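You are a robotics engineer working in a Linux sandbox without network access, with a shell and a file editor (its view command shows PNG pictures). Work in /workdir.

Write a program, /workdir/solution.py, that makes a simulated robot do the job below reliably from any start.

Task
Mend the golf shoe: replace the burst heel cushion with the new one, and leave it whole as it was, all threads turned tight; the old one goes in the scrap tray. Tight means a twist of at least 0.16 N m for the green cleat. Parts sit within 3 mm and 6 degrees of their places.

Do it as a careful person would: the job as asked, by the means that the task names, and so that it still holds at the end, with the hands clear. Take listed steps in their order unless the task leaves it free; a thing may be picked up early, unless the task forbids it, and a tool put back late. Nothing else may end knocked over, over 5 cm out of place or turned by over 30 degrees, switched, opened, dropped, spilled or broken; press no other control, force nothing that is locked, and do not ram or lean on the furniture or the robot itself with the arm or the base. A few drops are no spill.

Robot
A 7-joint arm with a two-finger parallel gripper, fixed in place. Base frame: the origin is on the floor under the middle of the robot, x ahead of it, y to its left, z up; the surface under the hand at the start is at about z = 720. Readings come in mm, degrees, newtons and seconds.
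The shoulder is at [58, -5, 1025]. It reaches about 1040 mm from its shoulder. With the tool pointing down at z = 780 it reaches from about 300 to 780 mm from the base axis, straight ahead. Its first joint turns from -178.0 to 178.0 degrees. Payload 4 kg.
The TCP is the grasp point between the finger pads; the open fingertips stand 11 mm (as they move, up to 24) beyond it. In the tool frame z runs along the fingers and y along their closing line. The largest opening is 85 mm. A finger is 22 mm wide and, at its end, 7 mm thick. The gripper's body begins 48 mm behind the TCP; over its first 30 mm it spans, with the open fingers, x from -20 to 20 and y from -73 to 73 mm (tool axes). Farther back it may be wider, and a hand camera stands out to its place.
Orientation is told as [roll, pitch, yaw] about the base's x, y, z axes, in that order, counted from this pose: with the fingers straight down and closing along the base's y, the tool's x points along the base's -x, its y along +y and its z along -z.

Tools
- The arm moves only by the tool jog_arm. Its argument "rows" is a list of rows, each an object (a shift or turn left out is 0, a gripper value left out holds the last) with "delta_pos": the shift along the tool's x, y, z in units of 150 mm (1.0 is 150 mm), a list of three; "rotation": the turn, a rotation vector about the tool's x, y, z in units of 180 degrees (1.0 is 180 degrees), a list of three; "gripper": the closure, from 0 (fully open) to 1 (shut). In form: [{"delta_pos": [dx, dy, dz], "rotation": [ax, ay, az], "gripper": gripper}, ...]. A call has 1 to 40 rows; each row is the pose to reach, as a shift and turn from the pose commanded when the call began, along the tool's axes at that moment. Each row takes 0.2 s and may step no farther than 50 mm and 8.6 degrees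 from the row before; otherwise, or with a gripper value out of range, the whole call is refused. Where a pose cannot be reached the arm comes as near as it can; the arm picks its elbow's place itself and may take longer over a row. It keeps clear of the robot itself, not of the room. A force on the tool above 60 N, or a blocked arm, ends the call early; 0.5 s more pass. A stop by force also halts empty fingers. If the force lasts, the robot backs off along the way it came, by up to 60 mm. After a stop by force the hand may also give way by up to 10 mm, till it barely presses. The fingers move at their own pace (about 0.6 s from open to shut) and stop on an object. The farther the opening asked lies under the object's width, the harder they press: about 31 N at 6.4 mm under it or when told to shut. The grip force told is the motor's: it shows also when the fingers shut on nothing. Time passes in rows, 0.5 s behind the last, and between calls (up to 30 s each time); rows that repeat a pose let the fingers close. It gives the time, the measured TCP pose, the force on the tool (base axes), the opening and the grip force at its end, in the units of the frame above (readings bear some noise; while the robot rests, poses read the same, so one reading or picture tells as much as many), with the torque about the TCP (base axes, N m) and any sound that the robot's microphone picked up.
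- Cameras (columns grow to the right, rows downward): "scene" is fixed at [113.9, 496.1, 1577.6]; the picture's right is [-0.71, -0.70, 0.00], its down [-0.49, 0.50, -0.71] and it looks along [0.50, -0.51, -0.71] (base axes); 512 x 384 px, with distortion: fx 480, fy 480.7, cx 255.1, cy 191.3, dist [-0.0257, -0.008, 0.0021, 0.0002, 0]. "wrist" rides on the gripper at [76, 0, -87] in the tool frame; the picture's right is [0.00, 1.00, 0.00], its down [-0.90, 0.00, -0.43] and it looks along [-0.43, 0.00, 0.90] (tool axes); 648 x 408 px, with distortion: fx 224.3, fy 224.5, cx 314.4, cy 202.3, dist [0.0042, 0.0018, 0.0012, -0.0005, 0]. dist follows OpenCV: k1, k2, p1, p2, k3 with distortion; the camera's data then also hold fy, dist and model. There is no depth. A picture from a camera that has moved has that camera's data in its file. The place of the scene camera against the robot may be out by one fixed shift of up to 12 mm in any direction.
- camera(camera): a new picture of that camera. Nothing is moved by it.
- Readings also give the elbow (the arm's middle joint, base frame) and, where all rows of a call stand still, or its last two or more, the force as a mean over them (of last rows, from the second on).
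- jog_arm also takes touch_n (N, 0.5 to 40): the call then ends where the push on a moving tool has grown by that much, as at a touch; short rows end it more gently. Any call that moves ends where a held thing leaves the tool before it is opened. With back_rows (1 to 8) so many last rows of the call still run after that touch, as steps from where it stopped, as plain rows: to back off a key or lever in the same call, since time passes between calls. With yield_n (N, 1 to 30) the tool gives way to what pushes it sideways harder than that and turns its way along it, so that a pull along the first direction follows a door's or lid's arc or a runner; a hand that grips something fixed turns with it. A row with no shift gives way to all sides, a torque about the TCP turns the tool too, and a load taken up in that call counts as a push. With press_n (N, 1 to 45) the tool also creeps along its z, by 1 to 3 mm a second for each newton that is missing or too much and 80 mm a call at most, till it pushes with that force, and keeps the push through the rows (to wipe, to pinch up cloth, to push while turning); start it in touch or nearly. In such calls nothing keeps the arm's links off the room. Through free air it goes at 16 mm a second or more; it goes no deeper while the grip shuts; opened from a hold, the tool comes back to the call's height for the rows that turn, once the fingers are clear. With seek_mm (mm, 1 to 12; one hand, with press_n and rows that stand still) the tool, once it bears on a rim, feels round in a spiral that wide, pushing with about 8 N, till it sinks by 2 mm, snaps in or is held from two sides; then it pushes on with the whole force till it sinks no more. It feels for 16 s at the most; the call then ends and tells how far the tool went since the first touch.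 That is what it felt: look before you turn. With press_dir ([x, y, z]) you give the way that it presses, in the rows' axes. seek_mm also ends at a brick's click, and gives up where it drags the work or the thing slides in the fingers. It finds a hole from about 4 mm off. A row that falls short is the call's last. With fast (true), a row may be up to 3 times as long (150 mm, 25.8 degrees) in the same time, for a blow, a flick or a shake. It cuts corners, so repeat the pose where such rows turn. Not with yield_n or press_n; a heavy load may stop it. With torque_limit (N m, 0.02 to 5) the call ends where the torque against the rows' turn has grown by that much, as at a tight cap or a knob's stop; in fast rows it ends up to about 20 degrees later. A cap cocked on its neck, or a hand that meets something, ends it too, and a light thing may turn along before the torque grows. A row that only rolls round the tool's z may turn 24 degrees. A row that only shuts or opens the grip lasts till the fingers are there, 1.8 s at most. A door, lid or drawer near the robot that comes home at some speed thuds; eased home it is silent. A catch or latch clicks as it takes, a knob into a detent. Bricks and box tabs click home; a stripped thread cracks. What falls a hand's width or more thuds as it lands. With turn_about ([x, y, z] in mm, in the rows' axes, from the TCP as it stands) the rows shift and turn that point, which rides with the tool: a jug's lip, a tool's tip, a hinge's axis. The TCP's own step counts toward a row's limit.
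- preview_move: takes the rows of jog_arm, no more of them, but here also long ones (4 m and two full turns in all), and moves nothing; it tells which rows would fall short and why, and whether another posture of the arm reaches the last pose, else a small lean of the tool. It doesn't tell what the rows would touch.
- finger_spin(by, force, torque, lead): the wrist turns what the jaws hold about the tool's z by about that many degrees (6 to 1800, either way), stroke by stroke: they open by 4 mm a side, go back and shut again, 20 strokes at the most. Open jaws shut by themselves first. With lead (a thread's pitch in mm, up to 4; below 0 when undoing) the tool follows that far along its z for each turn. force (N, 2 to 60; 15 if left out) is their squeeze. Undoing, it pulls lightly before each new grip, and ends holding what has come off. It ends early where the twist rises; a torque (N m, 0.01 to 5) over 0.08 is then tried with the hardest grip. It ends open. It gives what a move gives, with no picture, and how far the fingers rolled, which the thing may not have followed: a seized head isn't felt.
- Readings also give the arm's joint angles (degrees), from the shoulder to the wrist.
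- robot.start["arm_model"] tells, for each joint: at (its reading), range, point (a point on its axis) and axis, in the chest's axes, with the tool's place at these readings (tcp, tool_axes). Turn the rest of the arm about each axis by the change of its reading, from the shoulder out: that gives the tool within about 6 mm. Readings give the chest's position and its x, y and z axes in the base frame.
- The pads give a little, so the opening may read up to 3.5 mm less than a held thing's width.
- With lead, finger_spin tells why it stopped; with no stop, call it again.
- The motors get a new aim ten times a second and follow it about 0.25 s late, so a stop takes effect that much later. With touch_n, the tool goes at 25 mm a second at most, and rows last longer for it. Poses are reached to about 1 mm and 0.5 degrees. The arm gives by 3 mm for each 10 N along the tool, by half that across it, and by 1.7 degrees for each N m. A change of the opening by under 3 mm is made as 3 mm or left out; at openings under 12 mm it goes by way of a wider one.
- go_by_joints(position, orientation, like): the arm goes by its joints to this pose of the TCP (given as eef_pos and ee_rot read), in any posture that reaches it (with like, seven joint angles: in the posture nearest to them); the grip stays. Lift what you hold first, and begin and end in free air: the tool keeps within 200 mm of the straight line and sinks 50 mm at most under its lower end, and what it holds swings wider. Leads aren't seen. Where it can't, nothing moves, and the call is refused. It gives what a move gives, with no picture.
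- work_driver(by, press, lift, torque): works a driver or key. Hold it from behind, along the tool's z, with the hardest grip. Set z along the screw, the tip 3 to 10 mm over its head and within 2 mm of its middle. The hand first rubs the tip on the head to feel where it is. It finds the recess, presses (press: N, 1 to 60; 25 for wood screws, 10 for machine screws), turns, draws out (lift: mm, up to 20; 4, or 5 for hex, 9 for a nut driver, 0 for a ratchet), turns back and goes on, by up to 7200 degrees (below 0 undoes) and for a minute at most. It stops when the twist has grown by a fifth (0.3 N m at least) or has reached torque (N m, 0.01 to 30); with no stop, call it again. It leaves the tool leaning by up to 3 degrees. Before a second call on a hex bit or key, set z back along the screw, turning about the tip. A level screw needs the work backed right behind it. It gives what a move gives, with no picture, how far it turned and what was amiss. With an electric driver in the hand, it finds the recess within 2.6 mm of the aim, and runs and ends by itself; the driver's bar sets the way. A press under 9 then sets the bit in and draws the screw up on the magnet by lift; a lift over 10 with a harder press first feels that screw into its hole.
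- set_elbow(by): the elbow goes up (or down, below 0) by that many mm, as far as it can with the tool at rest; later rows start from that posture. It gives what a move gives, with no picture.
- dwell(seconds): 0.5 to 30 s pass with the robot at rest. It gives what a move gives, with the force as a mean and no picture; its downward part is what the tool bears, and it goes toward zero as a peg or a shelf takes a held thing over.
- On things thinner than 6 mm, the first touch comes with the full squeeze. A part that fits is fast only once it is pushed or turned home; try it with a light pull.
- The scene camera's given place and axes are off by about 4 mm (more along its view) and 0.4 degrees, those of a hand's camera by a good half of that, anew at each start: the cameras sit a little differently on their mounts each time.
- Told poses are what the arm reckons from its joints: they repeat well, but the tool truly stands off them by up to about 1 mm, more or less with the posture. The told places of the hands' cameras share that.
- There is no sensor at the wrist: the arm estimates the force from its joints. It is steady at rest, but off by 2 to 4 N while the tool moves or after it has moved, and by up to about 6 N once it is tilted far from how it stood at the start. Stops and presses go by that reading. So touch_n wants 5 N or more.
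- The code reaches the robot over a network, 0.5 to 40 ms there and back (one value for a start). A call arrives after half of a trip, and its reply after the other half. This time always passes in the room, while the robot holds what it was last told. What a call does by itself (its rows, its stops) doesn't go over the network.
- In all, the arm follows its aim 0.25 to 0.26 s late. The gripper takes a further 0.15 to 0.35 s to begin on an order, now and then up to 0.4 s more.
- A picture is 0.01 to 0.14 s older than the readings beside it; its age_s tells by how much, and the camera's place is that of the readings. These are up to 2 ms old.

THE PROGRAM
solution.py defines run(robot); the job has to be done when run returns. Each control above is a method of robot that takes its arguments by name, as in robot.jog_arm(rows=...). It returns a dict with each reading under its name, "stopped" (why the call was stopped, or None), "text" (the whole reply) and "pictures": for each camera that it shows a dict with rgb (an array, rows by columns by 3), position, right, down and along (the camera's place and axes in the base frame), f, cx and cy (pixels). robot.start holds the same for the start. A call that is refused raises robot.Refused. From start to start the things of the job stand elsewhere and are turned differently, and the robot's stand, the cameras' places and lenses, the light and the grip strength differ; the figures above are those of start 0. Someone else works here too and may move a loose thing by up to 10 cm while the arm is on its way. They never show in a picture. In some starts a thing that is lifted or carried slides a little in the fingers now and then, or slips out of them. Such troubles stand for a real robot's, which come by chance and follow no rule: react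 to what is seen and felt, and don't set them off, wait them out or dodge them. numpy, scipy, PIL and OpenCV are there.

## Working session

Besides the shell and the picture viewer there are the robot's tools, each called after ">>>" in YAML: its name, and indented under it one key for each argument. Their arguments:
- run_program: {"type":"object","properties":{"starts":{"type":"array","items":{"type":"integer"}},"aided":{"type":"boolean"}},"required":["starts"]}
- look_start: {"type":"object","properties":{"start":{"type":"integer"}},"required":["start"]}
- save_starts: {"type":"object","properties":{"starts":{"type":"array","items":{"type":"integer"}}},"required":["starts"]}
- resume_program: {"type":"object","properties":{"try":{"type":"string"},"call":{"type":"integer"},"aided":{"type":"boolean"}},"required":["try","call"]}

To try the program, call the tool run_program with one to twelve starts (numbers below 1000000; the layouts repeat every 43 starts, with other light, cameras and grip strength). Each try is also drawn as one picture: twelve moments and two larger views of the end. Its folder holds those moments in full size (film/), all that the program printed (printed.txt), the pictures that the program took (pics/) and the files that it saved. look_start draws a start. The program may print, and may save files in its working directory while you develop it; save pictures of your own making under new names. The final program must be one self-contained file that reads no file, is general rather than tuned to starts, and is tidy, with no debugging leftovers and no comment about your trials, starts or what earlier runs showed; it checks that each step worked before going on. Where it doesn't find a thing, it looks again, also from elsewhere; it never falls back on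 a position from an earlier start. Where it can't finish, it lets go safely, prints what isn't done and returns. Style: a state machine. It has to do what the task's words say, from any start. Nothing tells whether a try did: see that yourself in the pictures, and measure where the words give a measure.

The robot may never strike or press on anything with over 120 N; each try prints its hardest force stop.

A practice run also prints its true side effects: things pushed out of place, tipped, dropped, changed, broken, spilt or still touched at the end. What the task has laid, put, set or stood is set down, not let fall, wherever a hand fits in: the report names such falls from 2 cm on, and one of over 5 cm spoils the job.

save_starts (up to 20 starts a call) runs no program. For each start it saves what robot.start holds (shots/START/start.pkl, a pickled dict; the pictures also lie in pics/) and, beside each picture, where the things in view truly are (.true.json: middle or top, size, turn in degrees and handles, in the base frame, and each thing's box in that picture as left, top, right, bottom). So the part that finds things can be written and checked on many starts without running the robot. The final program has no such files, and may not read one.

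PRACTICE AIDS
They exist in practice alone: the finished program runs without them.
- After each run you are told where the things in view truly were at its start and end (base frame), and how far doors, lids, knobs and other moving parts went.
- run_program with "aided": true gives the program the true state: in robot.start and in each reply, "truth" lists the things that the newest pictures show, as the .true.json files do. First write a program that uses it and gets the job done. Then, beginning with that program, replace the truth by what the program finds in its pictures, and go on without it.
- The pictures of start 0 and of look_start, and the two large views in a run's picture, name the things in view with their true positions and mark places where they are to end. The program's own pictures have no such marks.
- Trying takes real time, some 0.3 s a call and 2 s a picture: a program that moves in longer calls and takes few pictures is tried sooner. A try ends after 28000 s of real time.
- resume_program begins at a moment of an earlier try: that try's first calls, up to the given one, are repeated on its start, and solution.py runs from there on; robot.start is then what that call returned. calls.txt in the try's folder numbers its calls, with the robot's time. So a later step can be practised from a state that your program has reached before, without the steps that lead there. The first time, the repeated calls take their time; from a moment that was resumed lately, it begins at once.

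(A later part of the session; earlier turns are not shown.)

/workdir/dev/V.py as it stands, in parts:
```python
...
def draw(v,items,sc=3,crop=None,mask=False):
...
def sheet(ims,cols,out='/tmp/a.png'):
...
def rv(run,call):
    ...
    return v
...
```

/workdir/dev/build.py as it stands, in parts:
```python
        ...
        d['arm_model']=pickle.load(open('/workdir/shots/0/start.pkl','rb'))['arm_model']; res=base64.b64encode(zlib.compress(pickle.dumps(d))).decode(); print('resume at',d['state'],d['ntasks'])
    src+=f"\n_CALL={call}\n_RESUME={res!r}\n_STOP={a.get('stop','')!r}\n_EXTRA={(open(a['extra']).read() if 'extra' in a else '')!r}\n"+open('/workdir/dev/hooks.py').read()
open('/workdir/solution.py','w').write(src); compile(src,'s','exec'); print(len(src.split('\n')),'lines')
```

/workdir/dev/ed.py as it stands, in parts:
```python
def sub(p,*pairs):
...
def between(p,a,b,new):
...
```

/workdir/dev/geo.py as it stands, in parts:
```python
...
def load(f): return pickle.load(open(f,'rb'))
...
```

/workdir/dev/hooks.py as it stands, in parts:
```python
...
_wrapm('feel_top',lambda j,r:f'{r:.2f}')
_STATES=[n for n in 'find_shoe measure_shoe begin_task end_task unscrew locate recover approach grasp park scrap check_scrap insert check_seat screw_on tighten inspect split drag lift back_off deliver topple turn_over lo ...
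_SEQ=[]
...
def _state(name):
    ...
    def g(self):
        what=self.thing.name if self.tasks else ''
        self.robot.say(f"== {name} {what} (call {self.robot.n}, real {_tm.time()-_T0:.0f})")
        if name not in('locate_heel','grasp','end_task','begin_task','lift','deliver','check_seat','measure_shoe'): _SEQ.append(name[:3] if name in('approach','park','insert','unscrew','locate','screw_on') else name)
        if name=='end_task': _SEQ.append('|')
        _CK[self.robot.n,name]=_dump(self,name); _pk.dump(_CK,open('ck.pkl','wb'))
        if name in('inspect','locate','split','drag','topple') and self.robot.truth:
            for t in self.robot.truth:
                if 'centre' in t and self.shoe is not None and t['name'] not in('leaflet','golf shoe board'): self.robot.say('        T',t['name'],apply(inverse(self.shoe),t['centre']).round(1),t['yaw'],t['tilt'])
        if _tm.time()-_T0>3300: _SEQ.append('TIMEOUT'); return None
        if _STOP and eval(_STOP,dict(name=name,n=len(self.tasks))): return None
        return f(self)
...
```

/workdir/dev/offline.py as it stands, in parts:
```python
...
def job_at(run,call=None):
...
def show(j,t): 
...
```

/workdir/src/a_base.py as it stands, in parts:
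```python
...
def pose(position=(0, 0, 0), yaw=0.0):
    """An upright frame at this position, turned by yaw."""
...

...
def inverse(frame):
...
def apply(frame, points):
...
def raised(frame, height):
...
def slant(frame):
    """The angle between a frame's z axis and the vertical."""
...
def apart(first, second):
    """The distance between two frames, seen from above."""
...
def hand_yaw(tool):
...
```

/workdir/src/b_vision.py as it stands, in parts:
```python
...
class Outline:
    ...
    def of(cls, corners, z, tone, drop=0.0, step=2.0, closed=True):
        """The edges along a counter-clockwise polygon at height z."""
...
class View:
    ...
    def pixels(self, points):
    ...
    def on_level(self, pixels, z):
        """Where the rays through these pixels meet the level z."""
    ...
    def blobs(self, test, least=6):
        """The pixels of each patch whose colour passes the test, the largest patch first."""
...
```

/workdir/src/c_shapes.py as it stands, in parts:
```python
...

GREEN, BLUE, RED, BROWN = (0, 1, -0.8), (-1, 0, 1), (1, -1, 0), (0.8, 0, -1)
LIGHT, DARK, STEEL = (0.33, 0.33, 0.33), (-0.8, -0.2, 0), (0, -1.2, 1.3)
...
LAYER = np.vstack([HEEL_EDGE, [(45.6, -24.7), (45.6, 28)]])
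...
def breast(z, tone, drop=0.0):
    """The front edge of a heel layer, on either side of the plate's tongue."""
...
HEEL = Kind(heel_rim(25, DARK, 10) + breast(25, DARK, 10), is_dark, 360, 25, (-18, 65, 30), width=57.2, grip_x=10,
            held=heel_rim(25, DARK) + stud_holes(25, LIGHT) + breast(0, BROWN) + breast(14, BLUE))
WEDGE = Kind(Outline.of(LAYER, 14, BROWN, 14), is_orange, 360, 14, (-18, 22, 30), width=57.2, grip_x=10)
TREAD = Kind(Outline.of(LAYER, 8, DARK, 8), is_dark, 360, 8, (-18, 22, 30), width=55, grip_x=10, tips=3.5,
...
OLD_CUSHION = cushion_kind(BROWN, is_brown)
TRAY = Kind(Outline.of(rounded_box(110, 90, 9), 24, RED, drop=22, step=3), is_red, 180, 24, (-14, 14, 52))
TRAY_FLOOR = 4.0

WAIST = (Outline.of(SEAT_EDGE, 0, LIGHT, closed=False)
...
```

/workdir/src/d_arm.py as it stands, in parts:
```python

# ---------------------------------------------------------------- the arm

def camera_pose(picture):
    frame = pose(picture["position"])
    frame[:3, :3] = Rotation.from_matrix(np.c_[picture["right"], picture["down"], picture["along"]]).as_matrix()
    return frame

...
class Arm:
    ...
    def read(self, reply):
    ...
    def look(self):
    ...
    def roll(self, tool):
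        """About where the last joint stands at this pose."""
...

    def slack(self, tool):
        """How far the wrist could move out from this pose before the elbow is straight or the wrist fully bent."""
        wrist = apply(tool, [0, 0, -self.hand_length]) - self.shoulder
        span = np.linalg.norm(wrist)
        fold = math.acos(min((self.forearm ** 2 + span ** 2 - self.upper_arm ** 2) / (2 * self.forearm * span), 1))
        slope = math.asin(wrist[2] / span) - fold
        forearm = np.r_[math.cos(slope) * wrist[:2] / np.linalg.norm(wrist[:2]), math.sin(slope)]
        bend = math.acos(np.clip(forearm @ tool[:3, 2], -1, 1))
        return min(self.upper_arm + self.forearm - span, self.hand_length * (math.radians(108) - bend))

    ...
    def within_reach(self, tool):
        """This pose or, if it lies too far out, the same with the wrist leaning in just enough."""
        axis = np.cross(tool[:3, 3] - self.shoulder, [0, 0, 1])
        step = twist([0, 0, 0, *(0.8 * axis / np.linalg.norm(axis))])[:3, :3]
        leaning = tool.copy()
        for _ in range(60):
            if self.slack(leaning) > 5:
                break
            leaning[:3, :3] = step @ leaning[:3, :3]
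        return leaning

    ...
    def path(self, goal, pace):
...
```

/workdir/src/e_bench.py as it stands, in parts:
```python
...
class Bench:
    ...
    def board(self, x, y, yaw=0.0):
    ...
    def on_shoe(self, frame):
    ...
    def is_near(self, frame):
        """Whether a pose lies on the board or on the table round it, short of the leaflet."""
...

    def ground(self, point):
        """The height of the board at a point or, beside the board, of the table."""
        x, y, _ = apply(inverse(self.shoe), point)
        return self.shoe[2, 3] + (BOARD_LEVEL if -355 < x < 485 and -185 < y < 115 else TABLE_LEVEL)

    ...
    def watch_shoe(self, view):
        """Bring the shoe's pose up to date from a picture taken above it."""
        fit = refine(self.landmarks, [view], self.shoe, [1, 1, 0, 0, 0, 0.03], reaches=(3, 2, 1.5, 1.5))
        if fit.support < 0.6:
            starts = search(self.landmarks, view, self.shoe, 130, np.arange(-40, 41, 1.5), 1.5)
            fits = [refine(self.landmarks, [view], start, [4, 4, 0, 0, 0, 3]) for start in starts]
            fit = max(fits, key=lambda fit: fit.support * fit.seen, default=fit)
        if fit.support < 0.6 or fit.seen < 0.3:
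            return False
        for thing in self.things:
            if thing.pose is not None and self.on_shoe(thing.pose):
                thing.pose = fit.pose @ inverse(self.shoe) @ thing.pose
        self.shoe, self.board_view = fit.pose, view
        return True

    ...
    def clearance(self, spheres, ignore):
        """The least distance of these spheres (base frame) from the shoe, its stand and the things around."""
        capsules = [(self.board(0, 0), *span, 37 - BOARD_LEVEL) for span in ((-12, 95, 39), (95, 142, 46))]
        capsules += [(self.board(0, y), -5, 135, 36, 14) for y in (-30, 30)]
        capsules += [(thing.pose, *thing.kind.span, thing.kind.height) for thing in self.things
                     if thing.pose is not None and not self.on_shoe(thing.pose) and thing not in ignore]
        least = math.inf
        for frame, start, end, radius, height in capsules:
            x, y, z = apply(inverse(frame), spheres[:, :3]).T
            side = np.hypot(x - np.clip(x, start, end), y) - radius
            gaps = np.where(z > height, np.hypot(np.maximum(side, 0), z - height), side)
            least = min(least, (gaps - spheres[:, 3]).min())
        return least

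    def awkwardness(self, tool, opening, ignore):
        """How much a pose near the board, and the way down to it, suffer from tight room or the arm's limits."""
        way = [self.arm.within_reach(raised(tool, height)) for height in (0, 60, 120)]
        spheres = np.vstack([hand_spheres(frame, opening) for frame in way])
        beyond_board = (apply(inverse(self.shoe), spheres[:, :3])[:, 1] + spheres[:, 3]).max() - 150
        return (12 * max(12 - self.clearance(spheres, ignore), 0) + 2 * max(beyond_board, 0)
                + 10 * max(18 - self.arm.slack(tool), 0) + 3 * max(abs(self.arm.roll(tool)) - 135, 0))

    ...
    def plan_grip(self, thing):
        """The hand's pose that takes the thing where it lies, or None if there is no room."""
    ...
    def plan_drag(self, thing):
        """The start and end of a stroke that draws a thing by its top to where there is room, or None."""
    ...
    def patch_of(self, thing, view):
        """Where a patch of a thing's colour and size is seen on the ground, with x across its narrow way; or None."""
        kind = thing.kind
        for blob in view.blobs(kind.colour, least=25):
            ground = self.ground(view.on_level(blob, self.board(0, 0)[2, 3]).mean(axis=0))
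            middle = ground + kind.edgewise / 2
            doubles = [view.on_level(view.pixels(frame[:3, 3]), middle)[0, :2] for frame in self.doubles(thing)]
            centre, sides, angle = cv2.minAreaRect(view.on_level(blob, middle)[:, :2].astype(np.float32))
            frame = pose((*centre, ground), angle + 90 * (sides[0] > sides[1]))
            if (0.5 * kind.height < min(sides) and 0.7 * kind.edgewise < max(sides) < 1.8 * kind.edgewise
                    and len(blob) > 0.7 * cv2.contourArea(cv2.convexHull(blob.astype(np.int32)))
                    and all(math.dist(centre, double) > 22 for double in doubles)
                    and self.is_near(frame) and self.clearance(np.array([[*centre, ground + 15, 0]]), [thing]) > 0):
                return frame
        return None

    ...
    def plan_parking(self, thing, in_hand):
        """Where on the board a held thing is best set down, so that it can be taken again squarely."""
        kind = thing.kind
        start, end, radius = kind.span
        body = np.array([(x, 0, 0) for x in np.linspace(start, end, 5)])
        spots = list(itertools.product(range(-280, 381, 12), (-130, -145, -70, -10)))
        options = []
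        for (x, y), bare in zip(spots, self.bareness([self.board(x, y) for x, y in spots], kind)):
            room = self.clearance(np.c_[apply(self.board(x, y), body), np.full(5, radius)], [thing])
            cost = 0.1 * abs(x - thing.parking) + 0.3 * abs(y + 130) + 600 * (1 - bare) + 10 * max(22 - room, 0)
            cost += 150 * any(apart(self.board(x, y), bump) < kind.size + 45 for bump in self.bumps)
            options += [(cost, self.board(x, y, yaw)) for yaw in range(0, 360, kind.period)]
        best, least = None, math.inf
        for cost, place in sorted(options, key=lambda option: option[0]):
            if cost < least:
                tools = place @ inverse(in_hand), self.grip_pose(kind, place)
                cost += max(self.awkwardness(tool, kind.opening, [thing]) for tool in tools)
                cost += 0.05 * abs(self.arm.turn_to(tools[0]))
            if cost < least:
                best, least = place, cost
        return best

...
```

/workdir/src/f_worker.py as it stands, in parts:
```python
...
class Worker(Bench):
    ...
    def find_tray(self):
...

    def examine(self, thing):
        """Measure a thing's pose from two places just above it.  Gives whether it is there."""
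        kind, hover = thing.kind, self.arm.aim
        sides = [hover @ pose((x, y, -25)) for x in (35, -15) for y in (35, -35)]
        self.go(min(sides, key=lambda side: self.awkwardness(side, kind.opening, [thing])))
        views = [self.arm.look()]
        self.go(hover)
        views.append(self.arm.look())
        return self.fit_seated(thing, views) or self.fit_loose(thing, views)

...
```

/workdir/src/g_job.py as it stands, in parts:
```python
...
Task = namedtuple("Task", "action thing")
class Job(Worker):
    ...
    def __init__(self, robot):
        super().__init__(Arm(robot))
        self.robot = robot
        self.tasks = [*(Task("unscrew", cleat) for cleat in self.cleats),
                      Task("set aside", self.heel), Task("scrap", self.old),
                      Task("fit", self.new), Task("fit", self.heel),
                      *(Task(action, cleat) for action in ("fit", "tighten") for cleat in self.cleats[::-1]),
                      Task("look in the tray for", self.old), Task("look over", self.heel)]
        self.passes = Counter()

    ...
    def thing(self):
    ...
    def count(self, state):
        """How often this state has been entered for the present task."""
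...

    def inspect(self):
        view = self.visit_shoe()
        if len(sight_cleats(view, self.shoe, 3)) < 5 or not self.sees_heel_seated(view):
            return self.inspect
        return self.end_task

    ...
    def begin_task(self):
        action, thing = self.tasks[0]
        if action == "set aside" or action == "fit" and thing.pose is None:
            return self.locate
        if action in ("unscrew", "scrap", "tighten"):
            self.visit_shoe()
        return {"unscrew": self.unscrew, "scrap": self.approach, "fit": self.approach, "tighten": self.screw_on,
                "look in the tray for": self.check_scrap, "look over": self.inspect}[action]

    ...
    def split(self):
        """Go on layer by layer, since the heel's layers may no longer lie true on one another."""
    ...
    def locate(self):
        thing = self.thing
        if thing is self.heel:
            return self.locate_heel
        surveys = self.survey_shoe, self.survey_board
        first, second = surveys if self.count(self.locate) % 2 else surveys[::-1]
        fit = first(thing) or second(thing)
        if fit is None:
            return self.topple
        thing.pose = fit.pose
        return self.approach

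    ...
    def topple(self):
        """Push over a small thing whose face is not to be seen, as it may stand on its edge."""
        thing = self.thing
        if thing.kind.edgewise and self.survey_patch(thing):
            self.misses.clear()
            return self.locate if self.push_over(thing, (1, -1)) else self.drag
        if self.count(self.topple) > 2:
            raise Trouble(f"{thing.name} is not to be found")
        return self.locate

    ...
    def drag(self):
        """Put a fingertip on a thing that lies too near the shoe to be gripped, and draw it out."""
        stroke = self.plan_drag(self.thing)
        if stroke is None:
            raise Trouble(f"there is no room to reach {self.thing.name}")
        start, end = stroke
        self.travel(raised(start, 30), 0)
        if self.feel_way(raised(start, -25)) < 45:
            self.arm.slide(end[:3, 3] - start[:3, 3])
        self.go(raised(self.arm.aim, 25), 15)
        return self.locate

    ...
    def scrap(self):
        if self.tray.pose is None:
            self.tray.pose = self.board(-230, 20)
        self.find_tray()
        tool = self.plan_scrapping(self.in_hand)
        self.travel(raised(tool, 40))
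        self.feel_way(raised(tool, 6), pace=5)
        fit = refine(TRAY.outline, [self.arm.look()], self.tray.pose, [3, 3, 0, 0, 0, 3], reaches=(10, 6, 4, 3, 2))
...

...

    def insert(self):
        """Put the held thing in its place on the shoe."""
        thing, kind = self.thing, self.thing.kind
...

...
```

```bash
cd /workdir && cat > /tmp/e.py <<'E'
exec(open('/workdir/dev/ed.py').read())
sub('src/c_shapes.py',"GREEN, BLUE, RED, BROWN = (0, 1, -0.8), (-1, 0, 1), (1, -1, 0), (0.8, 0, -1)",
 "GREEN, BLUE, RED, ORANGE, BROWN = (0, 1, -0.8), (-1, 0, 1), (1, -1, 0), (0.8, 0, -1), (0.7, 0.1, -1)",
 "breast(0, BROWN)","breast(0, ORANGE)","Outline.of(LAYER, 14, BROWN, 14)","Outline.of(LAYER, 14, ORANGE, 14)",
 "is_red, 180, 24, (-14, 14, 52))\nTRAY_FLOOR = 4.0","is_red, 180, 24, (-14, 14, 52))\nTRAY_WALLS = [(pose((0, y, 0)), -50, 50, 2) for y in (-43, 43)] + [(pose((x, 0, 0), 90), -40, 40, 2) for x in (-53, 53)]\nTRAY_FLOOR = 4.0")
sub('src/d_arm.py','''# ---------------------------------------------------------------- the arm

''','''# ---------------------------------------------------------------- the arm

NEAREST = 245.0             # the wrist keeps this far from the shoulder, so that the elbow is never fully bent


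''','''    def slack(self, tool):
        """How far the wrist could move out from this pose before the elbow is straight or the wrist fully bent."""
        wrist = apply(tool, [0, 0, -self.hand_length]) - self.shoulder
''','''    def wrist(self, tool):
        """Where the wrist is at this pose, counted from the shoulder."""
        return apply(tool, [0, 0, -self.hand_length]) - self.shoulder

    def inner_slack(self, tool):
        return np.linalg.norm(self.wrist(tool)) - NEAREST

    def slack(self, tool):
        """How far the wrist could move out from this pose before the elbow is straight or the wrist fully bent."""
        wrist = self.wrist(tool)
''','''        """This pose or, if it lies too far out, the same with the wrist leaning in just enough."""''',
'''        """This pose or, if it lies too far out or in, the same with the hand leaning just enough."""''',
'''            if self.slack(leaning) > 5:
                break
            leaning[:3, :3] = step @ leaning[:3, :3]
''','''            if self.inner_slack(leaning) < 0:
                leaning[:3, :3] = step.T @ leaning[:3, :3]
            elif self.slack(leaning) < 5:
                leaning[:3, :3] = step @ leaning[:3, :3]
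            else:
                break
''')
sub('src/e_bench.py','''                + 10 * max(18 - self.arm.slack(tool), 0) + 3 * max(abs(self.arm.roll(tool)) - 135, 0))''',
'''                + 10 * max(18 - min(self.arm.slack(tool), self.arm.inner_slack(tool)), 0)
                + 3 * max(abs(self.arm.roll(tool)) - 135, 0))''',
'''        capsules += [(thing.pose, *thing.kind.span, thing.kind.height) for thing in self.things
                     if thing.pose is not None and not self.on_shoe(thing.pose) and thing not in ignore]
''','''        for thing in self.things:
            if thing.pose is not None and not self.on_shoe(thing.pose) and thing not in ignore:
                parts = TRAY_WALLS if thing is self.tray else [(pose(), *thing.kind.span)]
                capsules += [(thing.pose @ frame, *span, thing.kind.height) for frame, *span in parts]
''','''    def ground(self, point):''','''    def in_tray(self, point):
        return bool(np.all(np.abs(apply(inverse(self.tray.pose), point)[:2]) < [50, 40]))

    def ground(self, point):''',
'''                    and self.is_near(frame) and self.clearance(np.array([[*centre, ground + 15, 0]]), [thing]) > 0):''',
'''                    and self.is_near(frame) and not self.in_tray(frame[:3, 3])
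                    and self.clearance(np.array([[*centre, ground + 15, 0]]), [thing]) > 0):''',
'''            cost += 150 * any(apart(self.board(x, y), bump) < kind.size + 45 for bump in self.bumps)''',
'''            cost += 150 * any(apart(self.board(x, y), bump) < kind.size + 45 for bump in [*self.bumps, self.tray.pose])''')
sub('src/f_worker.py','''    def examine(self, thing):''','''    def is_scrapped(self):
        """Whether a new look at the tray shows the burst cushion in it."""
        self.find_tray()
        view = self.arm.look()
        return any(self.in_tray(view.on_level(blob, self.tray.pose[2, 3] + 18).mean(axis=0))
                   for blob in view.blobs(is_brown, least=40))

    def examine(self, thing):''')
between('src/g_job.py','''        self.find_tray()
        view = self.arm.look()
        for blob''','''
    def insert''','''        return self.end_task if self.is_scrapped() else self.locate
''')
sub('src/g_job.py','''        if self.tray.pose is None:
            self.tray.pose = self.board(-230, 20)
''','',
'''        self.tasks = [*(Task("unscrew", cleat) for cleat in self.cleats),''','''        self.tasks = [Task("find", self.tray), *(Task("unscrew", cleat) for cleat in self.cleats),''',
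'''        return {"unscrew": self.unscrew, "scrap": self.approach, "fit": self.approach, "tighten": self.screw_on,
                "look in the tray for": self.check_scrap, "look over": self.inspect}[action]''',
'''        return {"find": self.locate_tray, "unscrew": self.unscrew, "scrap": self.approach, "fit": self.approach,
                "tighten": self.screw_on, "look in the tray for": self.check_scrap, "look over": self.inspect}[action]''',
'''    def inspect(self):''','''    def locate_tray(self):
        self.find_tray()
        return self.end_task

    def inspect(self):''',
'''            return self.locate_heel
''','''            return self.locate_heel
        if thing is self.old and self.count(self.locate) > 4 and self.is_scrapped():
            print("The burst cushion fell into the tray and could not be laid there anew.")
            return self.end_task
''',"if self.count(self.topple) > 2:","if self.count(self.topple) > 4:",
'''        stroke = self.plan_drag(self.thing)
''','''        if self.in_tray(self.thing.pose[:3, 3]):
            return self.locate
        stroke = self.plan_drag(self.thing)
''')
sub('dev/hooks.py',"turn_over locate_heel'","turn_over locate_heel locate_tray'","if name not in('locate_heel',","if name not in('locate_heel','locate_tray',")
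E
python3 /tmp/e.py; cat > dev/w5.py <<'E'
exec(open('/workdir/dev/offline.py').read())
j=job_at('024_start14',112); print(show(j,j.tray.pose))
for x,y in ((0,0),(13,14),(25,0),(0,20),(30,10),(25,18),(32,22)):
    j.old.pose=j.tray.pose@pose((x,y,4)); g=j.plan_grip(j.old); print(x,y,show(j,g),g is not None and round(hand_yaw(g)),g is not None and j.awkwardness(g,46,[j.old]))
j=job_at('024_start1',88); s=j.plan_drag(j.heel); print([(show(j,t),round(hand_yaw(t)),j.arm.inner_slack(t)) for t in s])
j=job_at('024_start1',94); t=j.arm.aim; print(j.arm.inner_slack(t), [show(j,p) for p in j.arm.path(j.arm.within_reach(raised(t,180)),35)])
E
python3 dev/w5.py
```

```text
[-236.   25. -131.] z[-0.  0.  1.]
0 0 [-236.   25.  -96.] z[ 0. -0. -1.] -180 0
13 14 [-249.   11.  -96.] z[ 0. -0. -1.] -180 91.5319157964567
25 0 [-261.   25.  -96.] z[ 0. -0. -1.] 90 73.65516855843772
0 20 [-236.    5.  -96.] z[ 0. -0. -1.] -180 36.00000001453327
30 10 None False False
25 18 None False False
32 22 None False False
[('[ 68. -84. -77.] z[ 0.37  0.33 -0.87]', -48, np.float64(146.6571637621317)), ('[  33. -139.  -77.] z[ 0.37  0.33 -0.87]', -48, np.float64(100.89493792024075))]
-9.071710897572274 ['[  84. -132.  -50.] z[ 0.11  0.64 -0.76]', '[  84. -132.  -20.] z[ 0.11  0.65 -0.75]', '[  84. -132.   10.] z[ 0.12  0.67 -0.73]', '[  84. -132.   40.] z[ 0.12  0.67 -0.73]', '[  84. -132.   70.] z[ 0.12  0.67 -0.73]', '[  84. -132.  100.] z[ 0.12  0.67 -0.73]']
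```

```bash
cd /workdir && grep -E "T (new|burst).* (1[0-9][0-9]|[6-9][0-9])$" runs/*/log.txt | awk -F: '{print $1, $2}' | awk '{k=$1 $3 $NF} !(k in s){s[k]=1; print}' | sed 's/  */ /g' | head -20; python3 - <<'E'
import json,glob
f=glob.glob('/workdir/shots/0/**/*.true.json',recursive=True)[0]
j=json.load(open(f)); j=j if isinstance(j,list) else j.get('things',j)
for t in j:
    if 'cushion' in t['name']: print(t)
E
```

```text
runs/018_start33/log.txt T new cushion [ -66.6 -258.3 -122.3] 1.0 93
runs/019_start16/log.txt T burst heel cushion [-115. -0.5 -113.6] -56.0 90
runs/019_start33/log.txt T new cushion [-117.4 -76.8 -121.3] -113.0 180
runs/020_start14/log.txt T new cushion [ 159. 79.1 -122.2] -167.0 180
runs/020_start16/log.txt T burst heel cushion [ -88. 48.6 -122.6] -77.0 180
runs/022_start14/log.txt T new cushion [ 215.9 135.3 -132.3] 173.0 180
runs/024_start10/log.txt T burst heel cushion [0.2 7.1 8.7] 118.0 169
runs/024_start10/log.txt T burst heel cushion [-234.9 25.2 -118.4] 88.0 180
{'name': 'new cushion', 'centre': [642.0, -120.0, 738.0], 'size': [36.0, 34.0, 16.0], 'yaw': -132.0, 'tilt': 0, 'foot_top_z': [730.0, 746.0], 'box': [356, 229, 374, 246]}
```

```bash
cd /workdir && cat > dev/w6.py <<'E'
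exec(open('/workdir/dev/offline.py').read())
ims=[]
for run in ('022_start14','019_start33'):
    ck=pickle.load(open(f'/workdir/runs/{run}/ck.pkl','rb'))
    L=open(f'/workdir/runs/{run}/log.txt').read().split('\n')
    idx=[i for i,l in enumerate(L) if l.startswith('== grasp the new')]
    for i in (idx[0],idx[-1]):
        c=[int(l.split()[0]) for l in L[i-6:i+6] if l.endswith(' picture')]
        v=rv(run,c[-1]); t=[t for t in v.truth if t['name']=='new cushion'][0]; print(run,c,t['tilt'])
        p=v.pixels(np.array(t['centre'],float)).astype(int)
        ims.append(draw(v,[],3,(p[0]-80,p[1]-70,p[0]+80,p[1]+70)))
sheet(ims,4)
E
python3 dev/w6.py
```

```text
022_start14 [142, 144, 147] 0
022_start14 [206, 208, 211] 180
019_start33 [114, 116, 119] 0
019_start33 [149, 151, 154] 180
```

View /tmp/a.png

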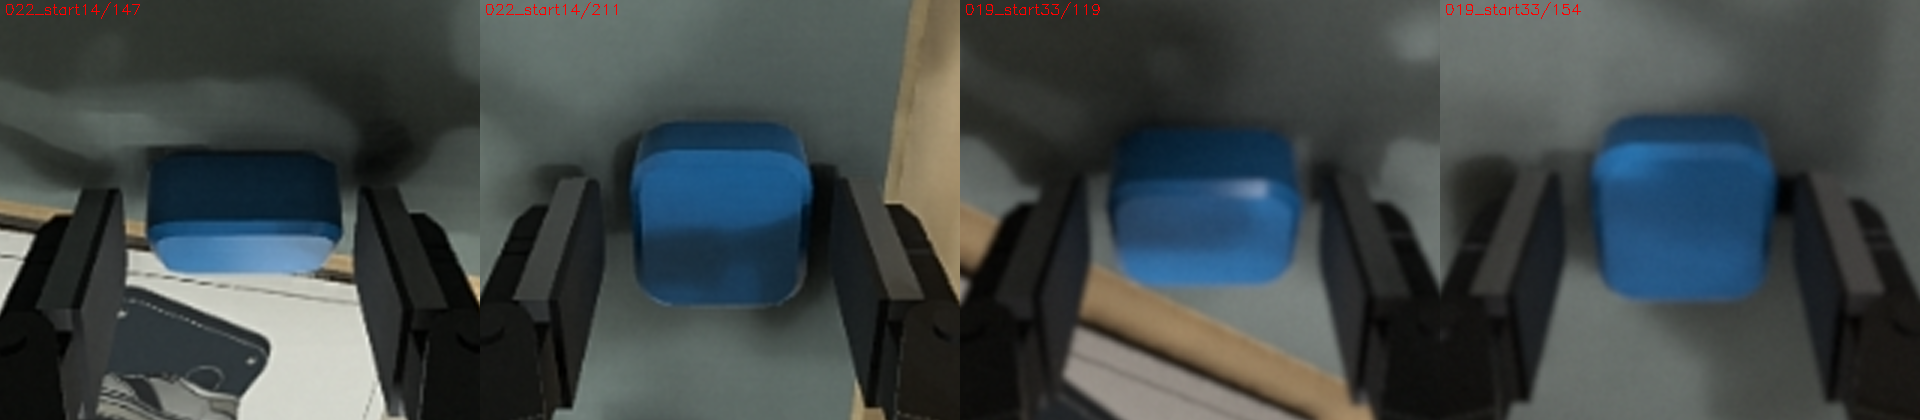

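```bash
cd /workdir && cat > dev/w7.py <<'E'
exec(open('/workdir/dev/offline.py').read())
ims=[]
def last(run,k=-1):
    L=open(f'/workdir/runs/{run}/log.txt').read().split('\n')
    i=[i for i,l in enumerate(L) if l.startswith('== grasp the new')][k]
    return [int(l.split()[0]) for l in L[i-6:i+6] if l.endswith(' picture')]
for run in ('022_start14','019_start33','020_start14','024_start7','024_start28','022_start7'):
    c=last(run); v=rv(run,c[-1]); t=[t for t in v.truth if t['name']=='new cushion'][0]; print(run,c,t['tilt'],slant(v.tool))
    p=v.pixels(np.array(t['centre'],float)).astype(int)
    ims.append(draw(v,[],5,(p[0]-45,p[1]-45,p[0]+45,p[1]+45)))
sheet(ims,3)
E
python3 dev/w7.py
```

```text
022_start14 [206, 208, 211] 180 0.19999999999981224
019_start33 [149, 151, 154] 180 0.09999999999655489
020_start14 [162, 164, 167] 0 39.800104740320066
024_start7 [157, 159, 162] 0 0.10000000000019954
024_start28 [138, 140, 143] 0 0.19999999999616758
022_start7 [280, 282, 285] 0 0.0
```

View /tmp/a.png

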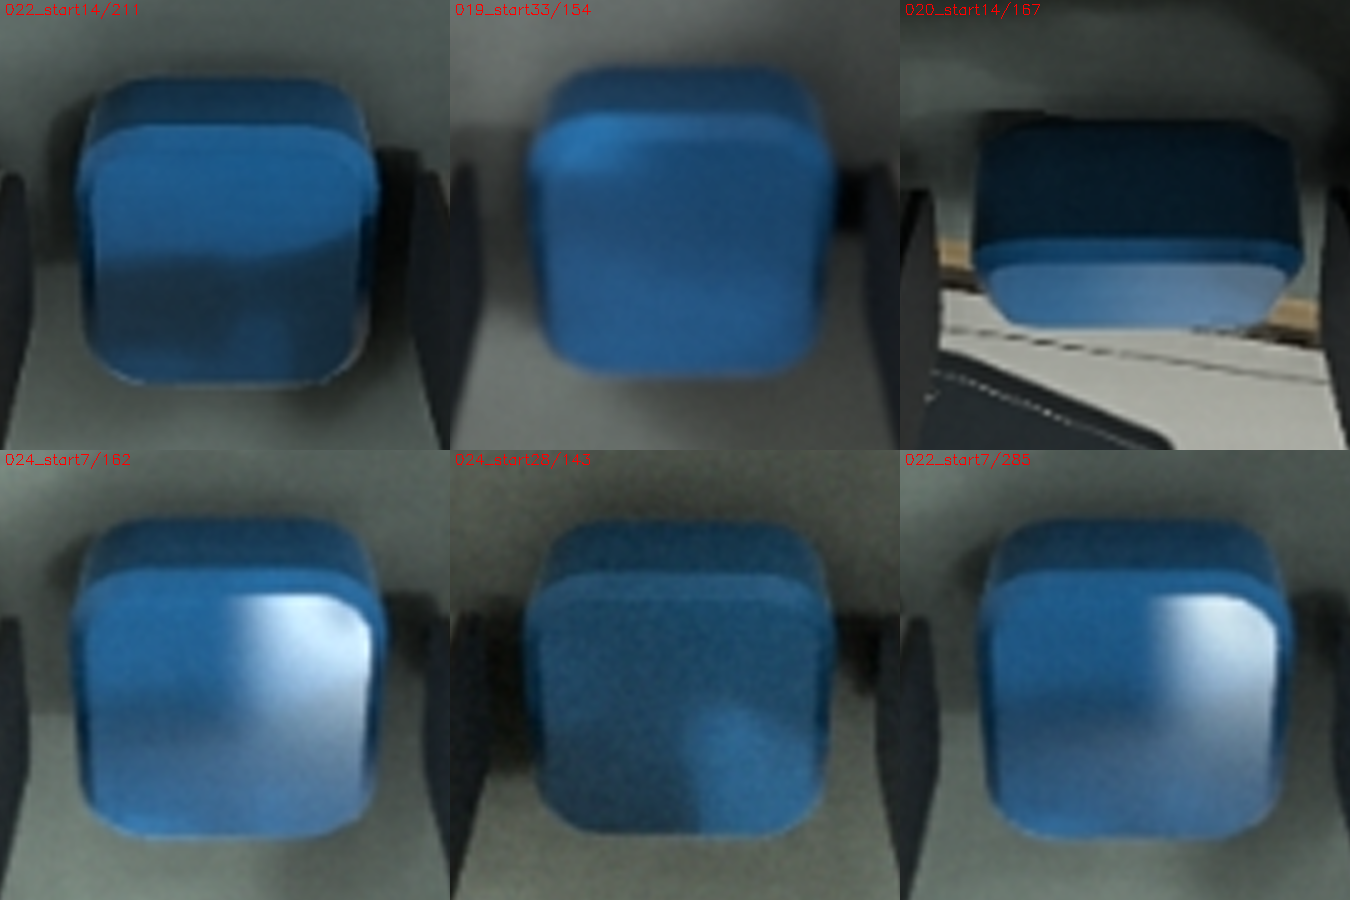

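```bash
cd /workdir && cp -r src bak/src_025 && python3 dev/mkdrop.py "26:scrap/burst/z60,fit/front/z50" "31:scrap/burst/z0,fit/rear/y-110" "5:scrap/burst/x-200,fit/three/y-120" "28:scrap/burst/z-30,unscrew/front/z0" "12:scrap/burst/x-150,fit/rear/z60" "1:set/three/y-85" "16:scrap/burst/z90,unscrew/rear/z60,fit/three/z60" "20:set/three/y-100,scrap/burst/x-170" "2:scrap/burst/z40,unscrew/front/y-110" "4:unscrew/rear/y-120,scrap/burst/z70,fit/new/z70" "17:set/three/y-110,fit/front/y-90" "14:scrap/burst/z60,fit/new/y-45,fit/rear/y-10" && python3 dev/build.py extra=dev/drop.py
```

```text
12
1682 lines
```

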